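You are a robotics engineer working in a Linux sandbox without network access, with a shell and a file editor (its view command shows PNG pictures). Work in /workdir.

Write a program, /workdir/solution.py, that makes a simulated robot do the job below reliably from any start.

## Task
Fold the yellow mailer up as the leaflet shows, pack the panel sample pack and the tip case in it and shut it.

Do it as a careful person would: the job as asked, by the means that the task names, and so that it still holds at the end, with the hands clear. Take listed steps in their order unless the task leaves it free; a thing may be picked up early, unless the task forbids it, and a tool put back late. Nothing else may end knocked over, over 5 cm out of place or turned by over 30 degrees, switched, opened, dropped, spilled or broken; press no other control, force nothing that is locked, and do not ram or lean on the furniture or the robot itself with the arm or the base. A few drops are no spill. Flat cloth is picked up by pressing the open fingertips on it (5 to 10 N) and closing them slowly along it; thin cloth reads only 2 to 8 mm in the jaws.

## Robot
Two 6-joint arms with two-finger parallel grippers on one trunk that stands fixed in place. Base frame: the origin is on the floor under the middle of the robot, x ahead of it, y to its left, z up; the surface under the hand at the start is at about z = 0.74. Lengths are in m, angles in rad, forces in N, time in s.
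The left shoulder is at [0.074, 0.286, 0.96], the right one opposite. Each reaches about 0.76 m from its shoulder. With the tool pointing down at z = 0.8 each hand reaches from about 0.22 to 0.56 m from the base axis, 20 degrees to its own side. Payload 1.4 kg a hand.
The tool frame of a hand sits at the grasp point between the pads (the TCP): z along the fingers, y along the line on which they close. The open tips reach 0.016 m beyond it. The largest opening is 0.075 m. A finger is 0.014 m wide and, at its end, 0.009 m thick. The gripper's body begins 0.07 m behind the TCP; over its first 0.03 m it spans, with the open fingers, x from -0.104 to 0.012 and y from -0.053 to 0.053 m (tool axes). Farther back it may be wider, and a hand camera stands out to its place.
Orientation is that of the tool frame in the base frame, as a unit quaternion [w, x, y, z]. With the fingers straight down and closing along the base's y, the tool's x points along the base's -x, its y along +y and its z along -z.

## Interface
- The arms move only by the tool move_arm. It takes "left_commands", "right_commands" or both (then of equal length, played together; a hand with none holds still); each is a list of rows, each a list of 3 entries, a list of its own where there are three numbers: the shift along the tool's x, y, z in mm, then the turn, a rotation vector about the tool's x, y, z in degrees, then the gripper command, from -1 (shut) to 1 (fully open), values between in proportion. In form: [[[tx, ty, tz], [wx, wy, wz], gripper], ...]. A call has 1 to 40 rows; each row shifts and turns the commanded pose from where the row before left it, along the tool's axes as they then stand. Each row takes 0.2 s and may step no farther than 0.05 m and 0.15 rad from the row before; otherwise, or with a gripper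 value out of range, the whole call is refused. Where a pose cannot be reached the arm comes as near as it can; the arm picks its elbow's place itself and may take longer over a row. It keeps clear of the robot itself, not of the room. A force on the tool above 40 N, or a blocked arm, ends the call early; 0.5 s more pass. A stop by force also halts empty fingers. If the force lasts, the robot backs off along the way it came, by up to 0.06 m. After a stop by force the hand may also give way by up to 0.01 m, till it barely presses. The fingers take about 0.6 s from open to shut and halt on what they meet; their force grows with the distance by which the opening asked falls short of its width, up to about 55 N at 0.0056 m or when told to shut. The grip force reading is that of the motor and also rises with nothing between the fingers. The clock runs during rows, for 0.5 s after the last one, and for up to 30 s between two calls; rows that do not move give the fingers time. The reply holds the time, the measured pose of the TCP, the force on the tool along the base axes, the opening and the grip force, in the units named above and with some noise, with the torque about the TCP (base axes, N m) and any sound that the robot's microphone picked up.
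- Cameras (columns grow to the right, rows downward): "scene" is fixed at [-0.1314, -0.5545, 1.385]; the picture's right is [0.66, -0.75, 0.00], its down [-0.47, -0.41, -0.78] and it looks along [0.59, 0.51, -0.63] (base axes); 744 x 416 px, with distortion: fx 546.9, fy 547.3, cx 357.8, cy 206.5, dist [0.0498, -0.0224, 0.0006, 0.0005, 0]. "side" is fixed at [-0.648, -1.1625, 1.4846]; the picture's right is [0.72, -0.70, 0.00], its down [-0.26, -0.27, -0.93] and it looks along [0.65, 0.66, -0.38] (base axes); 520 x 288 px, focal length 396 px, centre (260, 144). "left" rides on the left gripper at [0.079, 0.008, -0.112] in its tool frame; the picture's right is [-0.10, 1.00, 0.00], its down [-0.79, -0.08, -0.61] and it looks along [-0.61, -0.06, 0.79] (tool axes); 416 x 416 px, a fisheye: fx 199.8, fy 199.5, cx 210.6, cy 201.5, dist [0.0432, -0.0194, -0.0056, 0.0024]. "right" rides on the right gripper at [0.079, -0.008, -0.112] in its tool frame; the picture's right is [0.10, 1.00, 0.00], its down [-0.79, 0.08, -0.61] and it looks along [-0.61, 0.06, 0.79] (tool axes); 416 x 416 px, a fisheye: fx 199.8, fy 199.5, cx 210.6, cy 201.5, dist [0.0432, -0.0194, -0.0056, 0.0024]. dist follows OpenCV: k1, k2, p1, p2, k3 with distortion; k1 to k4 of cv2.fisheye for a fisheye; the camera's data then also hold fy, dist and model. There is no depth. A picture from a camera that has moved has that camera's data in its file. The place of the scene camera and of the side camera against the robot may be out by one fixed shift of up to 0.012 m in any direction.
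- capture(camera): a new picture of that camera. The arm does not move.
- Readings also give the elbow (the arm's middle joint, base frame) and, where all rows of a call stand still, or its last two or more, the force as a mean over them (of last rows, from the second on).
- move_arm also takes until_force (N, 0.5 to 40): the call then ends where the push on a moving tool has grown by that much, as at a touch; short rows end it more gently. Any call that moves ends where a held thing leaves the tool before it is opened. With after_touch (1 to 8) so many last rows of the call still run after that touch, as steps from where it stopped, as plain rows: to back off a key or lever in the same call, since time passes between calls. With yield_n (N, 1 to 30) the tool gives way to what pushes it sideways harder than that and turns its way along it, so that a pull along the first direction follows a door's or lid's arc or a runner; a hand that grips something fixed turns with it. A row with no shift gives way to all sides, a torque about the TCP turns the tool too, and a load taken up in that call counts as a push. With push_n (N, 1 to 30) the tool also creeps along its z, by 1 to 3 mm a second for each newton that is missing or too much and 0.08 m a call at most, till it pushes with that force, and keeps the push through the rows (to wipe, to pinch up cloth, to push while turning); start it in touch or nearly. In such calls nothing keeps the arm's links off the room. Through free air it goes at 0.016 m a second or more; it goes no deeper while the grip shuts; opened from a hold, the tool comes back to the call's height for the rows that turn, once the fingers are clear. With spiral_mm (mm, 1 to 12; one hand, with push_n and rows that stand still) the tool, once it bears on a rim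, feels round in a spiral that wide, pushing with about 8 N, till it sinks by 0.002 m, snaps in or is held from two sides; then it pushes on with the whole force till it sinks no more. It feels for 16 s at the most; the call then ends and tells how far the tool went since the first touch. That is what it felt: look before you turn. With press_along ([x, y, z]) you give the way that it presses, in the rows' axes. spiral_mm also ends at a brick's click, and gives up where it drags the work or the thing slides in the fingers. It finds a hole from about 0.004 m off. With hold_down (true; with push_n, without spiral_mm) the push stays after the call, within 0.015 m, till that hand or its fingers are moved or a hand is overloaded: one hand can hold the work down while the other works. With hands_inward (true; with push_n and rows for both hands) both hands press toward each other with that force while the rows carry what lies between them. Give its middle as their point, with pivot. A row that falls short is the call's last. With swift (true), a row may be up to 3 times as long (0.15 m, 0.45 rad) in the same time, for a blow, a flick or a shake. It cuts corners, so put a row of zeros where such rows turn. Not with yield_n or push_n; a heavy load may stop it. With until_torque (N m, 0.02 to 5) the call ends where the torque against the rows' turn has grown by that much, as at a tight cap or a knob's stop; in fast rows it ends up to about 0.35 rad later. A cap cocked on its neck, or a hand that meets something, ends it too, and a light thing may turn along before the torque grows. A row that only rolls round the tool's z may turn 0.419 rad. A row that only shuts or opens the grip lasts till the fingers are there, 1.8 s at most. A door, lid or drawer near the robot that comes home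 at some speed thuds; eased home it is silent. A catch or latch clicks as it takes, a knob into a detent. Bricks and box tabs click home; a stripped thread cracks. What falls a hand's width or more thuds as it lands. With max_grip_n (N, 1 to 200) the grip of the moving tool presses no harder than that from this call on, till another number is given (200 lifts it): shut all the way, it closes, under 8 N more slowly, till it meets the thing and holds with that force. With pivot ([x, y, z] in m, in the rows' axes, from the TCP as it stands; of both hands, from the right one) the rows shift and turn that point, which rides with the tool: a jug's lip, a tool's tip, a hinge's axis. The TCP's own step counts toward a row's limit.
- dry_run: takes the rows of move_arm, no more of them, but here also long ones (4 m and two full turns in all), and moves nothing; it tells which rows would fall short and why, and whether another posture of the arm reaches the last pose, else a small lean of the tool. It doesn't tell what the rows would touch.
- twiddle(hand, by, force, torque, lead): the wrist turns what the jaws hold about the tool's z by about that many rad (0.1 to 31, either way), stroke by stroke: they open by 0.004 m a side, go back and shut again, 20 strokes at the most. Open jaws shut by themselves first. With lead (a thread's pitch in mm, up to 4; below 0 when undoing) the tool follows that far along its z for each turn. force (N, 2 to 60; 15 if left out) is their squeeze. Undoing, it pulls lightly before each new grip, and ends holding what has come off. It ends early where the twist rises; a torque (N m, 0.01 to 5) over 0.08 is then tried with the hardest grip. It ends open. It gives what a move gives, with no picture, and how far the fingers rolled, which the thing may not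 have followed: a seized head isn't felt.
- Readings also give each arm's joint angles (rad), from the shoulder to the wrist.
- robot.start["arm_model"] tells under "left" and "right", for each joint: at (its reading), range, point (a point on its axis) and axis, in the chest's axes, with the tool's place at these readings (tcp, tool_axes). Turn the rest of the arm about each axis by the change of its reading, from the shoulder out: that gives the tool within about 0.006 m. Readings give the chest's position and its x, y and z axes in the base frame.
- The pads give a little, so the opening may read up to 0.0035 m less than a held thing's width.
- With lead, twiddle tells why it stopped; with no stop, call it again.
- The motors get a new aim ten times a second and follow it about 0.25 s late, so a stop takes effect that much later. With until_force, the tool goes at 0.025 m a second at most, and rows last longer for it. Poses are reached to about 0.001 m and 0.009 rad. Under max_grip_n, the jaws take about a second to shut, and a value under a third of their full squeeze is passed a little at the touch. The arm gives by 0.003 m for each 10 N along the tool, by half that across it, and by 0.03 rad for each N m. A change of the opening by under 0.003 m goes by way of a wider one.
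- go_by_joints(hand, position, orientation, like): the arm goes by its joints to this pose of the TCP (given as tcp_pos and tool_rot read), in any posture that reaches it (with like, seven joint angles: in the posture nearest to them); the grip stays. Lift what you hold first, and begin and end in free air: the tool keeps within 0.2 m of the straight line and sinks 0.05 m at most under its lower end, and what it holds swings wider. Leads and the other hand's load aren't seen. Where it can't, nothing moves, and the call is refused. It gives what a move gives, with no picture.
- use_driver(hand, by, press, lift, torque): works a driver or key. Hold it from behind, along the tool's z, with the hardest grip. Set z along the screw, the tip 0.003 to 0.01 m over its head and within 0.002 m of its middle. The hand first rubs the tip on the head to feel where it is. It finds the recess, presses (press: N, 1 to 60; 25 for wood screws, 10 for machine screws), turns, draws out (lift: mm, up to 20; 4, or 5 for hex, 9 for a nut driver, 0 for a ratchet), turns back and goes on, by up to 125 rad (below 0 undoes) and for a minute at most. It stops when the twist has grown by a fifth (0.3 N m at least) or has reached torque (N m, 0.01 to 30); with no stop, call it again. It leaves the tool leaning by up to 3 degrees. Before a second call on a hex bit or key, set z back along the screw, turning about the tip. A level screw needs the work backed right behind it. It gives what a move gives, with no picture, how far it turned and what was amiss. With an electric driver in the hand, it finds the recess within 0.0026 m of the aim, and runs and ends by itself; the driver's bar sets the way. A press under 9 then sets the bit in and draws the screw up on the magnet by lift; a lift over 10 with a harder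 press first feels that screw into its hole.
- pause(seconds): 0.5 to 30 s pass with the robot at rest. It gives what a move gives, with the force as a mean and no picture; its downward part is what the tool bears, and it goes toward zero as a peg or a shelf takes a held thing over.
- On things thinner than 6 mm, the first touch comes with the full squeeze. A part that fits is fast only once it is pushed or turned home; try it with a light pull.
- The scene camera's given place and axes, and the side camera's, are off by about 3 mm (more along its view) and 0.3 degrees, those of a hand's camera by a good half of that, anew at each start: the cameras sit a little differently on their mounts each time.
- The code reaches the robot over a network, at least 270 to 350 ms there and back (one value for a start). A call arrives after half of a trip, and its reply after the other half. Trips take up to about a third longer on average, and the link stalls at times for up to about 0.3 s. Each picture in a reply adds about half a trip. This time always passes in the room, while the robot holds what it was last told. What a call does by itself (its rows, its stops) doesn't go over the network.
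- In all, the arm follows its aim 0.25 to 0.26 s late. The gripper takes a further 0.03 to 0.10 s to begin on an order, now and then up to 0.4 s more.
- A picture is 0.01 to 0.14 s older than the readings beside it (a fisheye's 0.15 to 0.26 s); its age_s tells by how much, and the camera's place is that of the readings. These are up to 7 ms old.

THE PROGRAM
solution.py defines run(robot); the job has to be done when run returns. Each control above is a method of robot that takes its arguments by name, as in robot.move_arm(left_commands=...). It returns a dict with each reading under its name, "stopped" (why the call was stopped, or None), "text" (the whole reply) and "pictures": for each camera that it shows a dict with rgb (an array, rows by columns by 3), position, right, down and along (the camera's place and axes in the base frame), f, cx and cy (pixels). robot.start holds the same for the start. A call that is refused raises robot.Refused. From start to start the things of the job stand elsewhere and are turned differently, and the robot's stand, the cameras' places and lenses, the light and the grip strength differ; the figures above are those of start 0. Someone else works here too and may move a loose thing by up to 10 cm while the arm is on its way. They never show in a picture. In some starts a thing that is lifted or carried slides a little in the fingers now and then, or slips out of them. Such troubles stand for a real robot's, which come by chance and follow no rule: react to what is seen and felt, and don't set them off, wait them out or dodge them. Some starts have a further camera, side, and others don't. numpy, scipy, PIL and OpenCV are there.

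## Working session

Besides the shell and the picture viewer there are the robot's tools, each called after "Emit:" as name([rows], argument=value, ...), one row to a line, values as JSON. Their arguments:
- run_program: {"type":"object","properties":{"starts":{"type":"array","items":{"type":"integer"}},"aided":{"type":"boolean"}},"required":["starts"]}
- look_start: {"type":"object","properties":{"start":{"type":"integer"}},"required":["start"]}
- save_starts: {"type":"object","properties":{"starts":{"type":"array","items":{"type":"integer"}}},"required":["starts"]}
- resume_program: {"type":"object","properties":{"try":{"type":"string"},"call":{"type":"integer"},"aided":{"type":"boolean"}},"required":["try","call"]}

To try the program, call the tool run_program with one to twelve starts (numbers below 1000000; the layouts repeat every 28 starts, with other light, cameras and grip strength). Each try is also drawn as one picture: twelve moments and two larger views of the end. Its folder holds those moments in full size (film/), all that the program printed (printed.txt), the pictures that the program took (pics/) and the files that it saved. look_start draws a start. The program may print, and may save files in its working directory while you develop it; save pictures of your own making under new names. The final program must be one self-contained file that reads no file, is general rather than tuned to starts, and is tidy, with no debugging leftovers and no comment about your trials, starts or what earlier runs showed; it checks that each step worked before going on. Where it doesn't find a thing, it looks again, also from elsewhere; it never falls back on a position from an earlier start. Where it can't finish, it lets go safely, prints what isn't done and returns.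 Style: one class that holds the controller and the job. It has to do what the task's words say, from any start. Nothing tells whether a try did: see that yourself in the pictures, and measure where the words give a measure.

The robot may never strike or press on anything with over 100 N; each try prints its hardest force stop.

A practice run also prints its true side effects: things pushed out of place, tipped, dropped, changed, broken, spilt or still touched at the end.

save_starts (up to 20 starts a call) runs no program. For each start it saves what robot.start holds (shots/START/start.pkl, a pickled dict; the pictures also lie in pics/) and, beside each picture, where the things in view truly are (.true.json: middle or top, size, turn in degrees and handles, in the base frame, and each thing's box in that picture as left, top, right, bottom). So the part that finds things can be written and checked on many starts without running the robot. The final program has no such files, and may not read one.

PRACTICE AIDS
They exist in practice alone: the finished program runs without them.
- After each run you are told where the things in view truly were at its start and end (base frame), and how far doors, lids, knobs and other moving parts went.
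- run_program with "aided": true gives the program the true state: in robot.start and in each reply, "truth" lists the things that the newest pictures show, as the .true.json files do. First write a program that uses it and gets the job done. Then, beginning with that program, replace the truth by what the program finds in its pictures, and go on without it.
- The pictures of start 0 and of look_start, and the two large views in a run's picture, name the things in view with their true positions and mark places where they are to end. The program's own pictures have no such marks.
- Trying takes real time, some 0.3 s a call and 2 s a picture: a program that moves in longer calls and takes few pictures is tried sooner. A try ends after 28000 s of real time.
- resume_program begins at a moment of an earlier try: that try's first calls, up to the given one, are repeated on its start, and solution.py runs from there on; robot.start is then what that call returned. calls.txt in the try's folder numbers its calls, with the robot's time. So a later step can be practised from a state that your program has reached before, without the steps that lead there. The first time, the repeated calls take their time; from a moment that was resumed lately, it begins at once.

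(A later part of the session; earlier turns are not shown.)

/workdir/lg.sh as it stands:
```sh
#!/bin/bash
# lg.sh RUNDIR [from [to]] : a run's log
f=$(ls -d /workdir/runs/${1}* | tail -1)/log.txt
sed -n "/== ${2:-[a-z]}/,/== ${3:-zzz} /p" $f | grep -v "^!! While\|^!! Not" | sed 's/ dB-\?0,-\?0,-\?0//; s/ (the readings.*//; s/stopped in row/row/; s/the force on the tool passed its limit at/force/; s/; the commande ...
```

```bash
cd /workdir; ls runs | tail -8; ./lg.sh 081_start0 rrw | cut -c1-260
```

```text
078_start24
079_start0
079_start19
079_start24
080_start24
081_start0
081_start19
081_start24
== rrw call 390 t 900
room roll 16 [381.  33. 743. 266.] #390 
ear w1.4 g55 #401 -84,33,41 ln0,-25 F-2,-3,1 dB3,2,1 be-=88
  STOP#412 row 10 (right hand): force 46 N
== rrw2 call 421 t 951
room roll 20 [395.  30. 743. 269.] #421 be-=86 B=81
ear w1.5 g55 #428 -85,29,37 ln0,-34 F-3,-2,4 be-=90
  STOP#439 row 10 (right hand): force 55 N
== rrw3 call 448 t 991
room roll 13 [405.  30. 743. 269.] #448 be-=86 o+=-2
ear w1.4 g55 #455 -85,30,37 ln0,-34 F0,-1,3 be-=90
  STOP#466 row 10 (right hand): force 53 N
== end call 475 t 1030
```

```bash
cd /workdir; wc -l src/*.py; cat src/f_zfold.py
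```

```text
  193 src/a_head.py
  105 src/b_kin.py
   77 src/c_card.py
  186 src/d_cam.py
  167 src/e_move.py
  235 src/e_plan.py
  227 src/f_hold.py
  311 src/f_zfold.py
  192 src/g_pack.py
   61 src/z_tail.py
 1754 total

    # ------------------------------------------------------------------ folding

    def touching(self, name, angles, flat, facing, lean, gap=0.0):
        """Pose of a hand whose shut fingers touch a panel's outer face, with their tip over a point of the flat blank."""
        panel = self.posed(angles)[INDEX[name]]
        pose = tool(apply(panel, (*flat, 0)), facing, lean)
        up, wide, thick = lattice(np.linspace(0, 1, 43), np.linspace(0, 1, 7), (-1, 1)).reshape(-1, 3).T
        fingers = np.c_[-7 - 78 * up + (14 + 83 * up) * wide, thick * (9 + 14 * up), TIP - 84 * up]
        points = apply(inverse(panel) @ pose, fingers)
        family = [INDEX[other] for other in PANELS if self.hangs_on(other, name)]
        pose[:3, 3] -= panel[:3, 2] * (gap + points[np.isin(self.panel_at(points), family), 2].max())
        return self.box() @ pose

    def hangs_on(self, name, ancestor):
        return name is not None and (name == ancestor or self.hangs_on(PANELS[name][0], ancestor))

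    def levers(self, boxes):
        """The ways to lever the front wall up (hand, place along it, facing, roll), and how good each is for each box pose."""
        ways = [(side, x, facing, roll) for side in HAND for x in (-62, -35, 35, 62) for facing in (0, 180) for roll in (30, 42)]
        eases = [np.min([self.ease(side, boxes @ tool((x, y, z), facing, (0, lean)))
                         for y, z, lean in ((-83, 50, 0), (-83, 2, -2), (-65, 22, roll))], 0) for side, x, facing, roll in ways]
        return ways, np.array([np.minimum(ease, 14) + roll / 3 - abs(x) / 15 - 10 * np.maximum(3 - ease, 0)
                               for ease, (_, x, _, roll) in zip(eases, ways)])

    def raise_front(self):
        """Get the front wall off the table, far enough to take hold of it."""
        ways, merits = self.levers(self.box())
        if merits.max() > 8:
            return self.lever_front(*ways[merits.argmax()])
        worth = lambda boxes: self.levers(boxes)[1].max(0) + 2 * np.minimum(self.room(apply(boxes, self.footprint())).min(1), 10)
        rim = np.flatnonzero(self.edge_cut & (self.panel_at(self.edge_point + 25 * self.edge_normal) < 0))[::2]
        side = self.nudge(self.box(), self.edge_point[rim], self.edge_normal[rim], (0, 55, CARD / 2), 120, worth)
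        self.watch(side, shift=30, yaw=10)

    def lever_front(self, side, x, facing, roll):
        """Pin the floor with one finger, catch the front wall's edge with the other and roll the hand."""
        out, up = 58.4 * polar(self.angle("front"))
        opening, outer = out + (1 if up < 4 else 5), 1 if facing == 0 else -1
        pose = lambda gap, z: self.at((x, -54 - out - gap, z), facing, (0, -2), outer * opening / 2)
        self.park(-side)
        self.approach(side, pose(4, 50 + up), opening)
        near = pose(opening - out + .6, 8)
        self.move(side, near)
        self.settle(side, near)
        self.touch_down(side, 24 if up < 4 else 16)
        self.note("down", side, outer * opening / 2)
        self.stay(side, 7, 0, push_n=24 if up < 4 else 18, max_grip_n=6)
        self.note("shut", side, outer * opening / 2)
        held, rolled = self.width(side), 0
        pivot = frame(place=(0, -outer * (held / 2 + 9), TIP))
        while rolled < roll and self.width(side) > max(held - 12, 15):
            rows = [(self.command[side] @ pivot @ frame(turn((np.radians(-outer * k * roll / 15), 0, 0))) @ inverse(pivot), 0) for k in range(1, 6)]
            self.play(side, rows, push_n=18, max_grip_n=12, press_along=self.downward(side))
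            self.note("roll", side, outer * held / 2)
            rolled += roll / 3
        start, width, lift = self.command[side], self.width(side), -np.array(self.downward(side))
        self.play(side, [(start @ frame(place=lift * 6 * k), min(75, width + 4 * k)) for k in range(6)], max_grip_n=200)
        self.rise(side, 75)
        self.watch(side, {"front": (.55 * (self.angle("front") + rolled) - 2, 10)})

    def crease_back(self, side=1):
        """One hand pins the back wall while the other, which holds the front wall, shuts the blank like a book."""
        def swung(angle, lean):
            out, up = (108 - np.interp(angle, (20, 60), (0, 5))) * polar(angle)
            return self.box() @ frame(turn((-np.radians(lean), 0, 0)), (0, 54 - out, up)) @ frame(place=(0, 54, 0)) @ hold

        def swing(start, end, pressing=False):
            goals = [swung(*goal) for goal in np.linspace(start, end, int(abs(end[0] - start[0]) / 8) + 2)[1:]]
            self.move(side, *goals, step=8, **dict(push_n=10, press_along=self.downward(side)) if pressing else {})
            self.note("swing%d" % end[0], side)

        def reached():
            _, y, z = apply(inverse(self.box()) @ self.true_pose(side) @ inverse(hold), (0, -54, 0))
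            return np.degrees(np.arctan2(z, 54 - y))

        self.bring("book", side, side)
        self.take(side, "front")
        self.pin(-side, (60, 100), (38, 14), 18)
        self.rebase(side)
        hold = inverse(self.box()) @ self.true_pose(side)
        swing((0, 0), (106, 12))
        led = 106
        while reached() < 96 and led < 125:
            swing((led, 12), (led + 6, 12))
            led += 6
        self.push(side, 4, 9, hold_down=True)
        self.rebase(-side)
        self.move(-side, self.true_pose(-side) @ frame(place=(0, 0, -30)), self.at((-side * 150, 125, 130), 90 + 90 * side, (-side * 30, 5)))
        del self.holding[-side]
        self.park(-side)
        self.note("left", side)
        swing((led, 12), (130, 12), True)
        swing((130, 12), (152, 12))
        self.wait(5)
        swing((152, 12), (115, 10))
        self.push(side, 5, 10)
        swing((115, 10), (85, -5), True)
        swing((85, -5), (55, -20), True)
        self.rebase(side)
        swing((55, -20), (30, -10))
        swing((30, -10), (6, 0))
        self.expect("back", 65, 8)
        self.expect("front", 82, 6)
        self.placed(side, hold)
        self.let_go(side)

    def crease_front(self, side=1):
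        """Bend the front wall far over, so that it springs back no farther than upright."""
        against = lambda angle, y=-99, gap=0: self.touching("front", {"front": angle}, (side * 55, y), 90 - 90 * side, (side * 30, 0), gap)
        self.bring("front", side)
        self.park(side)
        self.pin(-side, (62, 22), (30, -8), 25)
        self.approach(side, raised(against(self.angle("front"), -112, 8), 60), 0)
        start = self.angle("front")
        self.move(side, against(start, -112, 8))
        self.move(side, against(start + 10, -108), *[against(angle, np.interp(angle, (55, 90), (-108, -99)))
                                                     for angle in (70, 90, 110, 125, 140, 155, 170) if angle > start + 15], step=6)
        self.push(side, 8, 6)
        self.note("over", side)
        self.wait(10)
        self.rebase(side)
        self.move(side, against(120), against(90), against(60, -108, 5), raised(against(60, -108, 5), 60))
        self.watch(side, {"front": (85, 8), "front ear+": (-12, 6), "front ear-": (-12, 6)})
        self.let_go(-side)

    def fold_ear(self, side, wall):
        """While the other hand holds the front wall, bend an ear so far in that it springs back to a right angle."""
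        if self.holding.get(-side, ("",))[0] != "upright front" or self.fitness("ears", side, self.state[BOX][None])[0] < 0:
            self.bring("ears", side, -side)
        self.take(-side, "upright front")
        if wall == "front":
            return self.push_ear(side, wall, 158, 0, ((45, 110, 150), (-12, 0, 14)), 4)
        if self.angle("back ear" + END[side]) < 30:
            self.push_ear(side, wall, 75, -90, ((45, 75), (-15, -22)), .5)
        self.push_ear(side, wall, 158, 0, ((45, 100), (-20, -20)), 4)

    def push_ear(self, side, wall, most, facing, leans, dwell):
        """With shut fingertips, push an ear round to an angle and come away again."""
        ear, start = wall + " ear" + END[side], self.angle(wall)

        def against(angle, gap=0):
            leaning, height = start, 20
            if wall == "back":
                leaning, height = np.interp(angle, (0, 25, 60, 100), (start, 84, 84, start + 2)), np.interp(angle, (45, 90), (28, 18))
            flat = (side * 123, (54 + height) * (1 if wall == "back" else -1))
            return self.touching(ear, {ear: angle, wall: start if gap > 6 else leaning}, flat, 90 + side * (facing - 90),
                                 (side * 43, np.interp(angle, *leans)), gap)

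        beside = lambda angle: frame(place=self.box()[:3, 0] * side * 40) @ against(angle, 10)
        self.approach(side, raised(beside(self.angle(ear)), 70), 0)
        first, rest = self.angle(ear), .58 * most - 2
        self.move(side, beside(first), against(first, 8))
        self.move(side, *[against(angle) for angle in np.arange(most, first + 5, -15)[::-1]], step=6)
        self.note(ear, side)
        self.wait(dwell)
        self.move(side, *[against(angle, 3) for angle in np.arange(most - 20, rest, -20)], against(rest, 7), step=8)
        self.move(side, frame(place=self.box()[:3, 0] * side * 25) @ against(rest, 7))
        self.rise(side, 110)
        self.watch(side, {ear: (rest, 10), wall: (start, 5)})

    def rolled(self, side):
        return self.angle("outer" + END[side]) > 70 and self.angle("top" + END[side]) + self.angle("inner" + END[side]) > 165

    def roll_side(self, side):
        """Raise a side flap, bend it over the ears and pinch it together."""
        def jaws(x, z, lean, opening, finger=-1):
            """The end of the inner (-1) or outer (1) finger's pad at that place."""
            return self.at((side * x, -8, z + 3), -90, (side * lean, -33), -finger * side * opening / 2), opening

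        def under(angle, deep, gap=0.0):
            """The shut fingers' inner flank under the flap's edge."""
            x, z = (88.2, 0) + 122.8 * polar(angle) - deep * polar(50) + (9 + deep / 6 + gap) * polar(-40)
            return jaws(x, z, 40, 0)

        self.bring("roll", side, -side)
        self.park(side)
        self.take(-side, "wall" if self.rolled(-side) else "ear")
        start = max(self.angle("outer" + END[side]), 20)
        if start > 55 or self.angle("top" + END[side]) + self.angle("inner" + END[side]) > 40:
            self.approach(side, raised(jaws(150, 86, 38, 44)[0], 30), 44)
            self.press_down(-side)
            self.move(side, jaws(150, 86, 38, 44))
        else:
            self.approach(side, raised(under(start, 30, 25)[0], 80), 0)
            self.rebase(-side)
            hold, edge = self.true_pose(-side), self.box() @ frame(place=(-side * 88.2, 0, 0))
            self.move(-side, edge @ frame(turn((0, np.radians(-side * 12 * (self.angle("outer" + END[side]) < 18)), 0))) @ inverse(edge) @ hold)
            self.move(side, under(start, 30, 25), under(start, 30))
            self.note("under", side)
            self.move(-side, raised(hold, 3))
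            self.press_down(-side)
            self.move(side, *[under(*goal) for goal in ((30, 27), (40, 24), (48, 22), (57, 20)) if goal[0] > start], jaws(139, 85, 40, 0), step=6)
            self.note("raised", side)
        self.move(side, jaws(121, 86, 40, 20 + self.opening[side] / 2), jaws(104, 84, 36, 48), jaws(92, 82, 32, 60), step=6)
        self.note("upright", side, side * self.width(side) / 2)
        self.move(side, jaws(76, 79, 35, 58), jaws(64, 73, 35, 48), jaws(90, 50, 35, 34, 1), step=4)
        self.move(side, jaws(89, 44, 20, 42, 1), step=4)
        self.note("over", side, -side * self.width(side) / 2)
        self.move(side, jaws(89, 36, 6, 38, 1), step=4)
        self.move(side, jaws(89, 22, 0, 34, 1), jaws(89, 14, 0, 32, 1), step=3)
        self.note("wrapped", side, -side * self.width(side) / 2)
        self.rebase(side)
        self.move(side, jaws(89.5, 13, 0, 20, 1), jaws(89.5, 13, 0, 10, 1), step=1.5, max_grip_n=200)
        self.stay(side, 5, 0)
        self.note("pinched", side)
        self.move(side, jaws(89.5, 5, 0, 0, 1), step=1.5, opening=0)
        self.move(side, jaws(89.5, 8, 0, 14, 1), step=1.5)
        self.stay(side, 3)
        self.move(side, jaws(89.5, 13, 0, 28, 1), step=1.5)
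        self.rise(side, 85)
        self.watch(side, {"outer" + END[side]: (90, 3), "top" + END[side]: (78, 8), "inner" + END[side]: (102, 8)}, 5)
        if self.rolled(side):
            self.seat_side(side)

    def seat_side(self, side):
        """Press a rolled side wall down till its tabs click into the slots."""
        over = lambda z: self.at((side * 83.5, -8, z), -90, (0, -33))
        self.move(side, (over(80), 0), over(70))
        self.settle(side, over(70))
        self.touch_down(side, 18)
        self.note("seated", side)
        self.rise(side, 85)
        self.watch(side, {"top" + END[side]: (90, 3), "inner" + END[side]: (90, 3)})

    def fold_wing(self, side):
        """Push a wing round with one finger of the open hand, then pinch it against the lid."""
        lean = 66 if self.angle("tuck") > 30 else 55

        def front_pad(out, inward, opening=48):
            return self.at_lid(side, out, 44, inward - opening / 2, lean), opening

        self.bring("wing", side, -side)
        self.take(-side, "wall")
        self.let_go(side)
        self.approach(side, front_pad(150, -25)[0] @ frame(place=(0, 0, -30)), 48)
        self.move(side, front_pad(150, -25), front_pad(112, -22))
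        self.move(side, front_pad(112, 26), front_pad(98, 36), front_pad(77, 35), step=6)
        self.note("wing90", side)
        self.move(side, front_pad(64, 28), front_pad(54, 21), step=6)
        self.move(side, front_pad(54, 10, 14), front_pad(54, 5, 4), step=3)
        self.wait(1)
        self.note("pinched", side)
        self.move(side, front_pad(54, 12, 20), step=3)
        self.rebase(side)
        self.move(side, front_pad(57, 24, 42), front_pad(65, 34, 52), front_pad(85, 38, 56), front_pad(130, 38, 56), step=6)
        self.watch(side, {"wing" + END[side]: (96, 8), "lid": (self.angle("lid"), 4)})

    def fold_tuck(self, side=1, most=112):
        """While the other hand holds the lid, bend the tuck flap forward."""
        against = lambda angle, reach, gap=0: self.touching("tuck", {"tuck": angle}, (side * 20, reach), -90, (side * 15, -35), gap)
        beside = lambda pose: frame(place=self.box()[:3, 0] * side * 100) @ pose
        self.bring("tuck", side)
        self.take(-side, "lid")
        self.let_go(side)
        self.approach(side, beside(against(0, 238, 10)), 0)
        self.move(side, beside(against(0, 238, 10)), against(0, 238, 10))
        self.lead[side] = np.zeros(3)
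        self.follow(side, [against(35, 245), against(65, 254)], holder=-side)
        self.follow(side, [against(90, 256), against(most, 256)], 4, holder=-side)
        self.wait(1)
        self.note("tuck", side)
        rest = .56 * most - 2
        self.move(side, *[against(angle, 256, 3) for angle in np.arange(most - 20, rest, -20)], against(rest - 10, 256, 10), step=8)
        self.move(side, beside(against(rest - 10, 256, 10)))
        self.watch(side, {"tuck": (rest, 8)})
        self.let_go(-side)

    def lid_slope(self):
        return 180 - self.angle("back") - self.angle("lid")

    def lid_jaws(self, side, place, pitch, opening):
        """Jaws across the lid's front edge, with the rear finger at a place."""
        tilted = frame(turn((np.radians(pitch), 0, 0)), place)
        return self.box() @ tilted @ tool((0, -opening / 2, 3), 90 - 90 * side, (side * 25, 0)), opening

    def shut_lid(self, side=1):
        """Astride the lid's front edge, one finger swings the lid down while the other keeps the tuck pushed in."""
        def spots(slope, tuck, ahead, behind):
            back = np.interp(slope, (88, 95), (87.5, 85))
            frames = self.posed({"back": back, "lid": 180 - back - slope, "tuck": tuck})
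            return apply(frames[INDEX["tuck"]], (0, 217.6 + ahead, 0)), apply(frames[INDEX["lid"]], (0, 217.6 - behind, 0))

        def vee(slope, tuck, ahead, behind):
            front, rear = spots(slope, tuck, ahead, behind)
            return self.lid_jaws(side, rear, np.degrees(np.arctan2(rear[2] - front[2], rear[1] - front[1])), np.linalg.norm(front - rear))

        on_lid = lambda slope, opening: self.lid_jaws(side, spots(slope, 90, 0, 30)[1], 2, opening)
        over = lambda height: self.lid_jaws(side, spots(self.lid_slope(), 90, 0, 0)[1] + (0, 5, height), 0, 36)
        self.bring("shut", side)
        self.park(-side)
        self.let_go(side)
        self.approach(side, frame(place=self.box()[:3, 0] * side * 110) @ over(40)[0], 36)
        self.move(side, over(35), over(20))
        self.settle(side, over(20)[0], 1.5)
        self.move(side, over(-5), vee(88, 100, 30, 9), vee(75, 106, 30, 13), step=4)
        self.note("e75", side)
        self.move(side, vee(60, 110, 30, 18), vee(48, 112, 30, 22), step=4)
        self.note("e48", side)
        self.lead[side] = np.zeros(3)
        self.follow(side, [vee(36, 116, 30, 24)], 2, most=12)
        self.note("e36", side)
        self.follow(side, [vee(25, 114, 30, 24)], 3, most=12)
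        self.note("e25", side)
        self.move(side, vee(16, 102, 16, 30), step=3)
        self.note("e16", side)
        self.move(side, on_lid(12, 48), on_lid(10, 62), on_lid(3, 62), step=4)
        self.touch_down(side, 14)
        self.note("pressed", side)
        self.rise(side, 130)
        self.watch(side, {"back": (84, 2), "lid": (85, 10), "tuck": (95, 10)}, 6, 4)
```

```bash
cd /workdir; cat src/a_head.py src/e_move.py
```

```text
"""Fold a roll-end mailer, pack two items in it and shut it, with two arms.

Lengths are in mm and angles in degrees unless a name says otherwise. The box frame sits
on the table under the middle of the mailer's floor, x to its right, y toward its lid.
The right hand works on the side x > 0 and the left hand on the side x < 0.
"""
import contextlib
import re
from functools import partial

import cv2
import numpy as np
from scipy import ndimage
from scipy.spatial import cKDTree
from scipy.spatial.transform import Rotation

HAND = {-1: "left", 1: "right"}
END = {-1: "-", 1: "+"}
JOINTS = [0, 1, 3, 4, 5, 6]
UP = np.array([0.0, 0.0, 1.0])
TIP = 16.0
CARD = 2.7
TABLE_GUESS = 740.0
MAP_CORNER, MAP_STEP, MAP_SIZE = np.array([0.0, -750.0]), 5.0, (190, 290)
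ITEMS = {"tip case": (104, 26, 17), "sample pack": (66, 44, 18)}
# Where the fingertips let each item go, in the box frame, and how far the hand leans forward there.
BERTHS = {"tip case": ((4, 28, 15), 18), "sample pack": ((4, -13, 22), 0)}


def mirrored(half):
    return half + [(-x, y) for x, y in half[::-1]]


# Panels of the flat blank: parent, direction away from the crease, place of the crease
# along that direction, outline. A name that ends in + or - tells the side of the box.
PANELS = {
    "floor": (None, (0, 0), 0, mirrored([(88.2, -54), (88.2, 54)])),
    "front": ("floor", (0, -1), 54, mirrored([(4, -102.5), (9, -106), (11, -112.4), (85, -112.4), (85, -54)])),
    "back": ("floor", (0, 1), 54, mirrored([(85, 54), (85, 113.1)])),
    "lid": ("back", (0, 1), 113.1, mirrored([(77, 113.1), (77, 217.6)])),
    "tuck": ("lid", (0, 1), 217.6,
             mirrored([(72, 217.6), (72, 251), (70.5, 259), (66.2, 265.4), (60, 269.7), (52, 271.2)])),
}
EAR = [(85, 56.8), (131, 57), (134, 60), (134, 96.5), (110, 109.5), (85, 111)]
for _sign, _end in ((1, "+"), (-1, "-")):
    for _name, _parent, _crease, _outline in (
            ("front ear", "front", 85, [(x, -y) for x, y in EAR]),
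            ("back ear", "back", 85, EAR),
            ("outer", "floor", 88.2, [(88.2, -55.3), (147.2, -55.3), (147.2, 55.3), (88.2, 55.3)]),
            ("top", "outer" + _end, 147.2, [(147.2, -51), (154.2, -51), (154.2, 51), (147.2, 51)]),
            ("inner", "top" + _end, 154.2,
             [(154.2, -51), (211, -48), (211, -38), (214, -36), (214, -20), (211, -18),
              (211, 18), (214, 20), (214, 36), (211, 38), (211, 48), (154.2, 51)]),
            ("wing", "lid", 77, [(77, 115.5), (95, 122.5), (105, 131), (115, 143), (126.3, 160),
                                 (126.3, 194.5), (77, 211.8)])):
        PANELS[_name + _end] = (_parent, (_sign, 0), _crease, [(_sign * x, y) for x, y in _outline])
INDEX = {name: i for i, name in enumerate(PANELS)}

# The hands' most demanding poses in each step, for work on the side x > 0: the working (1) or
# the other (-1) hand, its fingertips in the box frame, its facing and its lean.
STEPS = {
    "book": [(1, (50, -76, 24), 0, (0, 0)), (1, (50, 143, 80), 0, (0, 12)), (1, (50, -5, 108), 0, (0, -20)),
             (-1, (-60, 100, 5), 180, (-38, 14)), (-1, (-130, 100, 110), 180, (-30, 0)),
             (1, (55, -112, 32), 0, (30, 0)), (-1, (-62, 22, 5), 180, (-30, -8))],
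    "front": [(1, (55, -112, 32), 0, (30, 0)), (1, (55, -10, 20), 0, (30, 0)), (-1, (-62, 22, 5), 180, (-30, -8))],
    "ears": [(1, (165, 75, 20), -90, (43, -15)), (1, (160, 20, 28), 0, (43, -20)), (1, (55, 35, 18), 0, (43, -20)),
             (1, (165, -66, 20), 0, (43, -12)), (1, (60, -30, 20), 0, (43, 14)), (-1, (-38, -56, 24), 180, (-27, -6))],
    "roll": [(1, (225, -8, 12), -90, (40, -33)), (1, (64, -8, 76), -90, (35, -33)), (1, (75, -8, 17), -90, (0, -33)),
             (-1, (-85, 22, 30), -90, (0, -44)), (-1, (-85, -8, 35), -90, (0, -33))],
    "pack": [(1, (4, 28, 8), 0, (10, -18)), (1, (4, -13, 22), 0, (10, 0)), (1, (4, 0, 100), 0, (25, -18))],
    "wing": [(1, (150, 70, 105), 0, (55, 0)), (1, (54, 25, 105), 0, (55, 0)), (-1, (-85, -8, 35), -90, (0, -33))],
    "tuck": [(1, (120, 85, 185), -90, (15, -35)), (1, (20, 20, 150), -90, (15, -35)), (-1, (-64, 62, 111), 180, (-66, 0)),
             (-1, (-150, 62, 135), 180, (-66, 0)), (1, (85, -8, 35), -90, (0, -33))],
    "shut": [(1, (0, 50, 205), 0, (25, 0)), (1, (0, 30, 150), 0, (25, -35)), (1, (0, -50, 60), 0, (25, -20))],
}

# Layout of the estimated state: per arm, its joints' offsets, sags and gains and the errors
# of its foot and of its camera's mount; the error of the picture in hand; the box's x, y, z
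# and yaw; the angle of every crease.
ARM = {-1: slice(0, 30), 1: slice(30, 60)}
SHOT = slice(60, 66)
BOX = slice(66, 70)
FOLD = 70
ARM_SPREAD = ([.01, .015, .015, .035, .03, .04] + [1e-4, .0015, .004, .01, .006, 1e-4] + [.005, .005, .008, .012, .005, .002]
              + [9, 4, 4] + [.012] * 3 + [1.5] * 3 + [.003] * 3)
SHOT_SPREAD = [.6] * 3 + [.004] * 3


def turn(vector):
    """Rotation matrix of a rotation vector in radians."""
    angle = np.linalg.norm(vector)
    if angle < 1e-12:
        return np.eye(3)
    x, y, z = np.asarray(vector) / angle
    k = np.array([[0, -z, y], [z, 0, -x], [-y, x, 0]])
    return np.eye(3) + np.sin(angle) * k + (1 - np.cos(angle)) * k @ k


def turn_vector(rotation):
    return Rotation.from_matrix(rotation).as_rotvec()


def frame(rotation=np.eye(3), place=(0, 0, 0)):
    pose = np.eye(4)
    pose[:3, :3], pose[:3, 3] = rotation, place
    return pose


def inverse(pose):
    return frame(pose[:3, :3].T, -pose[:3, :3].T @ pose[:3, 3])


def apply(pose, points):
    """Points moved by a pose, or by each of an array of poses."""
    points = np.asarray(points, float)
    shift = pose[..., None, :3, 3] if pose.ndim > 2 and points.ndim > 1 else pose[..., :3, 3]
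    return points @ np.swapaxes(pose[..., :3, :3], -1, -2) + shift


def raised(pose, height):
    return frame(place=UP * height) @ pose


def planar(x, y, z, yaw):
    """Level pose, or an array of them."""
    x, y, z, yaw = np.broadcast_arrays(x, y, z, np.radians(yaw))
    cos, sin, zero = np.cos(yaw), np.sin(yaw), np.zeros(yaw.shape)
    entries = [cos, -sin, zero, x, sin, cos, zero, y, zero, zero, zero + 1, z, zero, zero, zero, zero + 1]
    return np.stack(entries, -1).reshape(*yaw.shape, 4, 4)


def lattice(*axes):
    return np.stack(np.meshgrid(*axes, indexing="ij"), -1)


def blend(a, b, share):
    rotation = a[:3, :3] @ turn(share * turn_vector(a[:3, :3].T @ b[:3, :3]))
    return frame(rotation, a[:3, 3] + share * (b[:3, 3] - a[:3, 3]))


def polar(angle):
    return np.array([np.cos(np.radians(angle)), np.sin(np.radians(angle))])


def wrap(angle):
    return (angle + 180) % 360 - 180


def tool(tip, facing, lean=(0, 0), across=0.0):
    """Pose of a hand that points down, with its fingertips at `tip`.

    `facing` is the heading of the side that carries the camera, `lean` tips the wrist toward
    (x, y) by that many degrees, and `across` moves the point meant along the jaws' line.
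    """
    rotation = turn(np.cross(UP, np.radians([*lean, 0]))) @ turn(UP * np.radians(facing)) @ np.diag([1., -1, -1])
    return frame(rotation, np.asarray(tip, float) - rotation @ (0, across, TIP))


def grip_pose(kind, end):
    """Pose in the box frame of a hand that holds the box."""
    if kind == "wall":
        return tool((85 * end, -8, 35), -90, (0, -33))
    if kind == "upright front":
        return tool((38 * end, -56.5, 24), 90 - 90 * end, (27 * end, -6))
    return tool((50 * end, -54, 24), 90 - 90 * end)


def heading(pose):
    return np.degrees(np.arctan2(pose[..., 1, 0], pose[..., 0, 0]))


class Mishap(Exception):
    """Raised where a step has gone wrong and is to be begun again."""


class MailerJob:
    def __init__(self, robot):
        self.robot = robot
        self.reading = robot.start
        self.arms = {side: self.read_arm(robot.start["arm_model"][name]) for side, name in HAND.items()}
        self.command = {side: self.forward(side, self.joints(side)) for side in HAND}
        self.opening = {side: 75.0 for side in HAND}
        self.lead = {side: np.zeros(3) for side in HAND}
        self.mounts = {side: [] for side in HAND}
        self.state = np.zeros(FOLD + len(PANELS))
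        self.state[BOX] = 350, 0, TABLE_GUESS, -90
        spread = ARM_SPREAD * 2 + SHOT_SPREAD + [100, 100, 8, 50] + [.3] * len(PANELS)
        self.cov = np.diag(np.square(spread))
        self.walls, self.items, self.table_colour = [], {}, {}
        self.holding, self.packed = {}, set()
        self.explored = self.cleared = False
        self.clutter = self.support = np.full(MAP_SIZE[::-1], 300.0)
        self.build_card_model()

    # ------------------------------------------------------------------ moving

    def at(self, tip, facing, lean=(0, 0), across=0.0):
        """A hand's pose in the base frame, from its pose at the box."""
        return self.box() @ tool(tip, facing, lean, across)

    def posture(self, side, goal, margin=0.03):
        return self.solve(side, goal, self.postures(side, goal), margin)

    def aim(self, side, goal):
        """The pose to command so that the hand truly comes to the goal."""
        joints = self.posture(side, goal, -.05)[0]
        command = goal
        for _ in range(2):
            actual = self.corrected(side, joints, self.weight_torques(side, joints), self.state)
            command = self.forward(side, joints) @ inverse(actual) @ goal
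            joints = self.solve(side, command, joints, -.05)[0]
        return command

    def rebase(self, side):
        """Take the measured pose for the commanded one; right only while the hand is free."""
        self.command[side] = self.forward(side, self.joints(side))

    def play(self, side, path, **options):
        """Run a list of (commanded pose, opening)."""
        while path:
            rows = []
            for pose, self.opening[side] in path[:40]:
                step, self.command[side] = inverse(self.command[side]) @ pose, pose
                rows.append([step[:3, 3].tolist(), np.degrees(turn_vector(step[:3, :3])).tolist(),
                             float(np.clip(self.opening[side] / 37.5 - 1, -1, 1))])
            self.reading = self.robot.move_arm(**{HAND[side] + "_commands": rows}, **options)
            stopped, wanted, path, played = self.reading["stopped"], self.command[side], path[40:], path[:40]
            if stopped or any("out of reach" in key for key in self.reading):
                self.rebase(side)
            if stopped and "left the tool" in stopped and side not in self.holding:
                path = played[int(re.search(r"row (\d+)", stopped)[1]):] + path
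                if path:
                    path = [(blend(self.command[side], path[0][0], .5), path[0][1])] + path
            elif stopped:
                raise Mishap(stopped.split(";")[0])
            elif self.apart(wanted, self.command[side]) > 14:
                raise Mishap(f"the {HAND[side]} arm fell short")

    @staticmethod
    def apart(a, b):
        """How far (about mm) two poses lie from each other."""
        return np.linalg.norm(np.r_[a[:3, 3] - b[:3, 3], 100 * turn_vector(a[:3, :3].T @ b[:3, :3])])

    def line(self, side, goals, step=10.0, opening=None):
        """Rows through the goals in straight lines. A goal may come with an opening of its own."""
        path, pose, width = [], self.command[side], self.opening[side] if opening is None else opening
        for goal in goals:
            goal, wanted = goal if isinstance(goal, tuple) else (goal, width)
            target = self.aim(side, goal)
            change = inverse(pose) @ target
            count = max(1, int(np.ceil(max(np.linalg.norm(change[:3, 3]) / step,
                                           np.linalg.norm(turn_vector(change[:3, :3])) / .11))))
            path += [(blend(pose, target, k / count), width + (wanted - width) * k / count) for k in range(1, count + 1)]
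            pose, width = target, wanted
        return path

    def move(self, side, *goals, step=10.0, opening=None, **options):
        self.play(side, self.line(side, goals, step, opening), **options)

    def stay(self, side, rows, opening=None, **options):
        self.play(side, [(self.command[side], self.opening[side] if opening is None else opening)] * rows, **options)

    def sweep(self, side, goals):
        """Commanded poses through the goals by the joints, for long moves in free air."""
        path, joints = [], self.joints(side)
        for goal in goals:
            target, start = self.posture(side, self.aim(side, goal))[0], joints
            for count in range(1, 80):
                poses = [self.forward(side, start + (target - start) * k / count) for k in range(count + 1)]
                steps = [inverse(a) @ b for a, b in zip(poses, poses[1:])]
                if all(np.linalg.norm(s[:3, 3]) < 36 and np.trace(s[:3, :3]) > 1 + 2 * np.cos(.13) for s in steps):
                    break
            path, joints = path + poses[1:] + poses[-1:], target

    def travel(self, side, goal, opening=None):
        """Go to a pose through free air, by a higher way if the direct one passes too near something."""
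        self.rebase(side)
        start, opening = self.true_pose(side), self.opening[side] if opening is None else opening
        lifted = lambda pose, height: raised(pose, max(0, self.state[BOX][2] + height - pose[2, 3]))
        wide = max(opening, self.opening[side])
        margin = lambda poses: np.minimum(self.hand_room(side, poses, wide), self.ease(side, poses) + 15)
        needed, best = min(22, *margin(np.array([start, goal]))) - 6, None
        for vias in ([], *([lifted(start, height), lifted(goal, height)] for height in (120, 190, 260)),
                     [lifted(start, 200), self.perch(side), lifted(goal, 200)]):
            path = self.sweep(side, vias + [goal])
            between = np.array([blend(a, b, share) for a, b in zip(path, path[1:]) for share in (.5, 1)])
            least = margin(between @ inverse(self.command[side]) @ start).min()
            if best is None or least > best[0] + 2:
                best = least, path
            if least >= needed:
                break
        self.play(side, [(pose, opening) for pose in best[1]])

    def perch(self, side):
        """Where a hand waits: drawn in, and as far to its own side as the walls allow."""
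        bearings = -side * np.arange(15, -51, -5) if self.walls else np.array([-28 + 13 * side])
        poses = planar(*self.arms[side]["points"][0, :2], 0, bearings) @ tool((235, 0, 985), 180, (-12, 0))
        return poses[np.argmax(np.minimum(self.ease(side, poses), 22))]

    def park(self, side):
        self.let_go(side)
        if self.apart(self.true_pose(side), self.perch(side)) > 30:
            self.travel(side, self.perch(side))

    def rise(self, side, height):
        """Straight up, till the fingertips are that high over the table."""
        self.rebase(side)
        self.move(side, raised(self.true_pose(side), max(0.0, height - self.where(side)[2])), step=20)

    def settle(self, side, goal, tolerance=1.0):
        """In free air, correct what the soft joints have left over."""
        for _ in range(3):
            self.rebase(side)
            if np.linalg.norm(apply(self.true_pose(side), (0, 0, TIP)) - apply(goal, (0, 0, TIP))) < tolerance:
                break
            self.move(side, goal)
        self.rebase(side)

    def wait(self, seconds):
        self.reading = self.robot.pause(seconds=seconds)

    def width(self, side):
        return self.reading[HAND[side] + "_gripper_width"] * 1000

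    def push(self, side, rows, force, **options):
        """Stand still and press straight down."""
        self.stay(side, rows, push_n=force, press_along=self.downward(side), **options)

    def downward(self, side):
        return (-self.true_pose(side)[2, :3]).tolist()

    def touch_down(self, side, force):
        """From just above the card, come down on it softly and then press."""
        self.push(side, 7, 4)
        self.push(side, 4, force)

    def press_down(self, side, force=12):
        """Press down, and keep pressing while the other hand works."""
        self.touch_down(side, force)
        self.push(side, 2, force, hold_down=True)

    def follow(self, side, goals, tolerance=3.0, most=25, holder=None):
        """Against a load, lead the soft arm through goals that ride with the box, which another hand may hold."""
        goals = [goal if isinstance(goal, tuple) else (goal, self.opening[side]) for goal in goals]
        goals = [(inverse(self.box()) @ pose, opening) for pose, opening in goals]
        hold = inverse(self.true_pose(holder)) @ self.box() if holder else None
        for pose, opening in goals:
            for _ in range(3):
                self.move(side, (frame(place=self.lead[side]) @ self.box() @ pose, opening), step=6)
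                if holder:
                    self.set_box(self.true_pose(holder) @ hold)
                missing = apply(self.box() @ pose, (0, 0, TIP)) - apply(self.true_pose(side), (0, 0, TIP))
                lead = self.lead[side] + missing * (1, 1, .6)
                self.lead[side] = lead * min(1, most / np.linalg.norm(lead))
                if np.linalg.norm(missing) < tolerance:
                    break

    def set_box(self, pose):
        self.state[BOX] += (*(pose[:2, 3] - self.state[BOX][:2]), 0, wrap(heading(pose) - self.state[BOX][3]))
```

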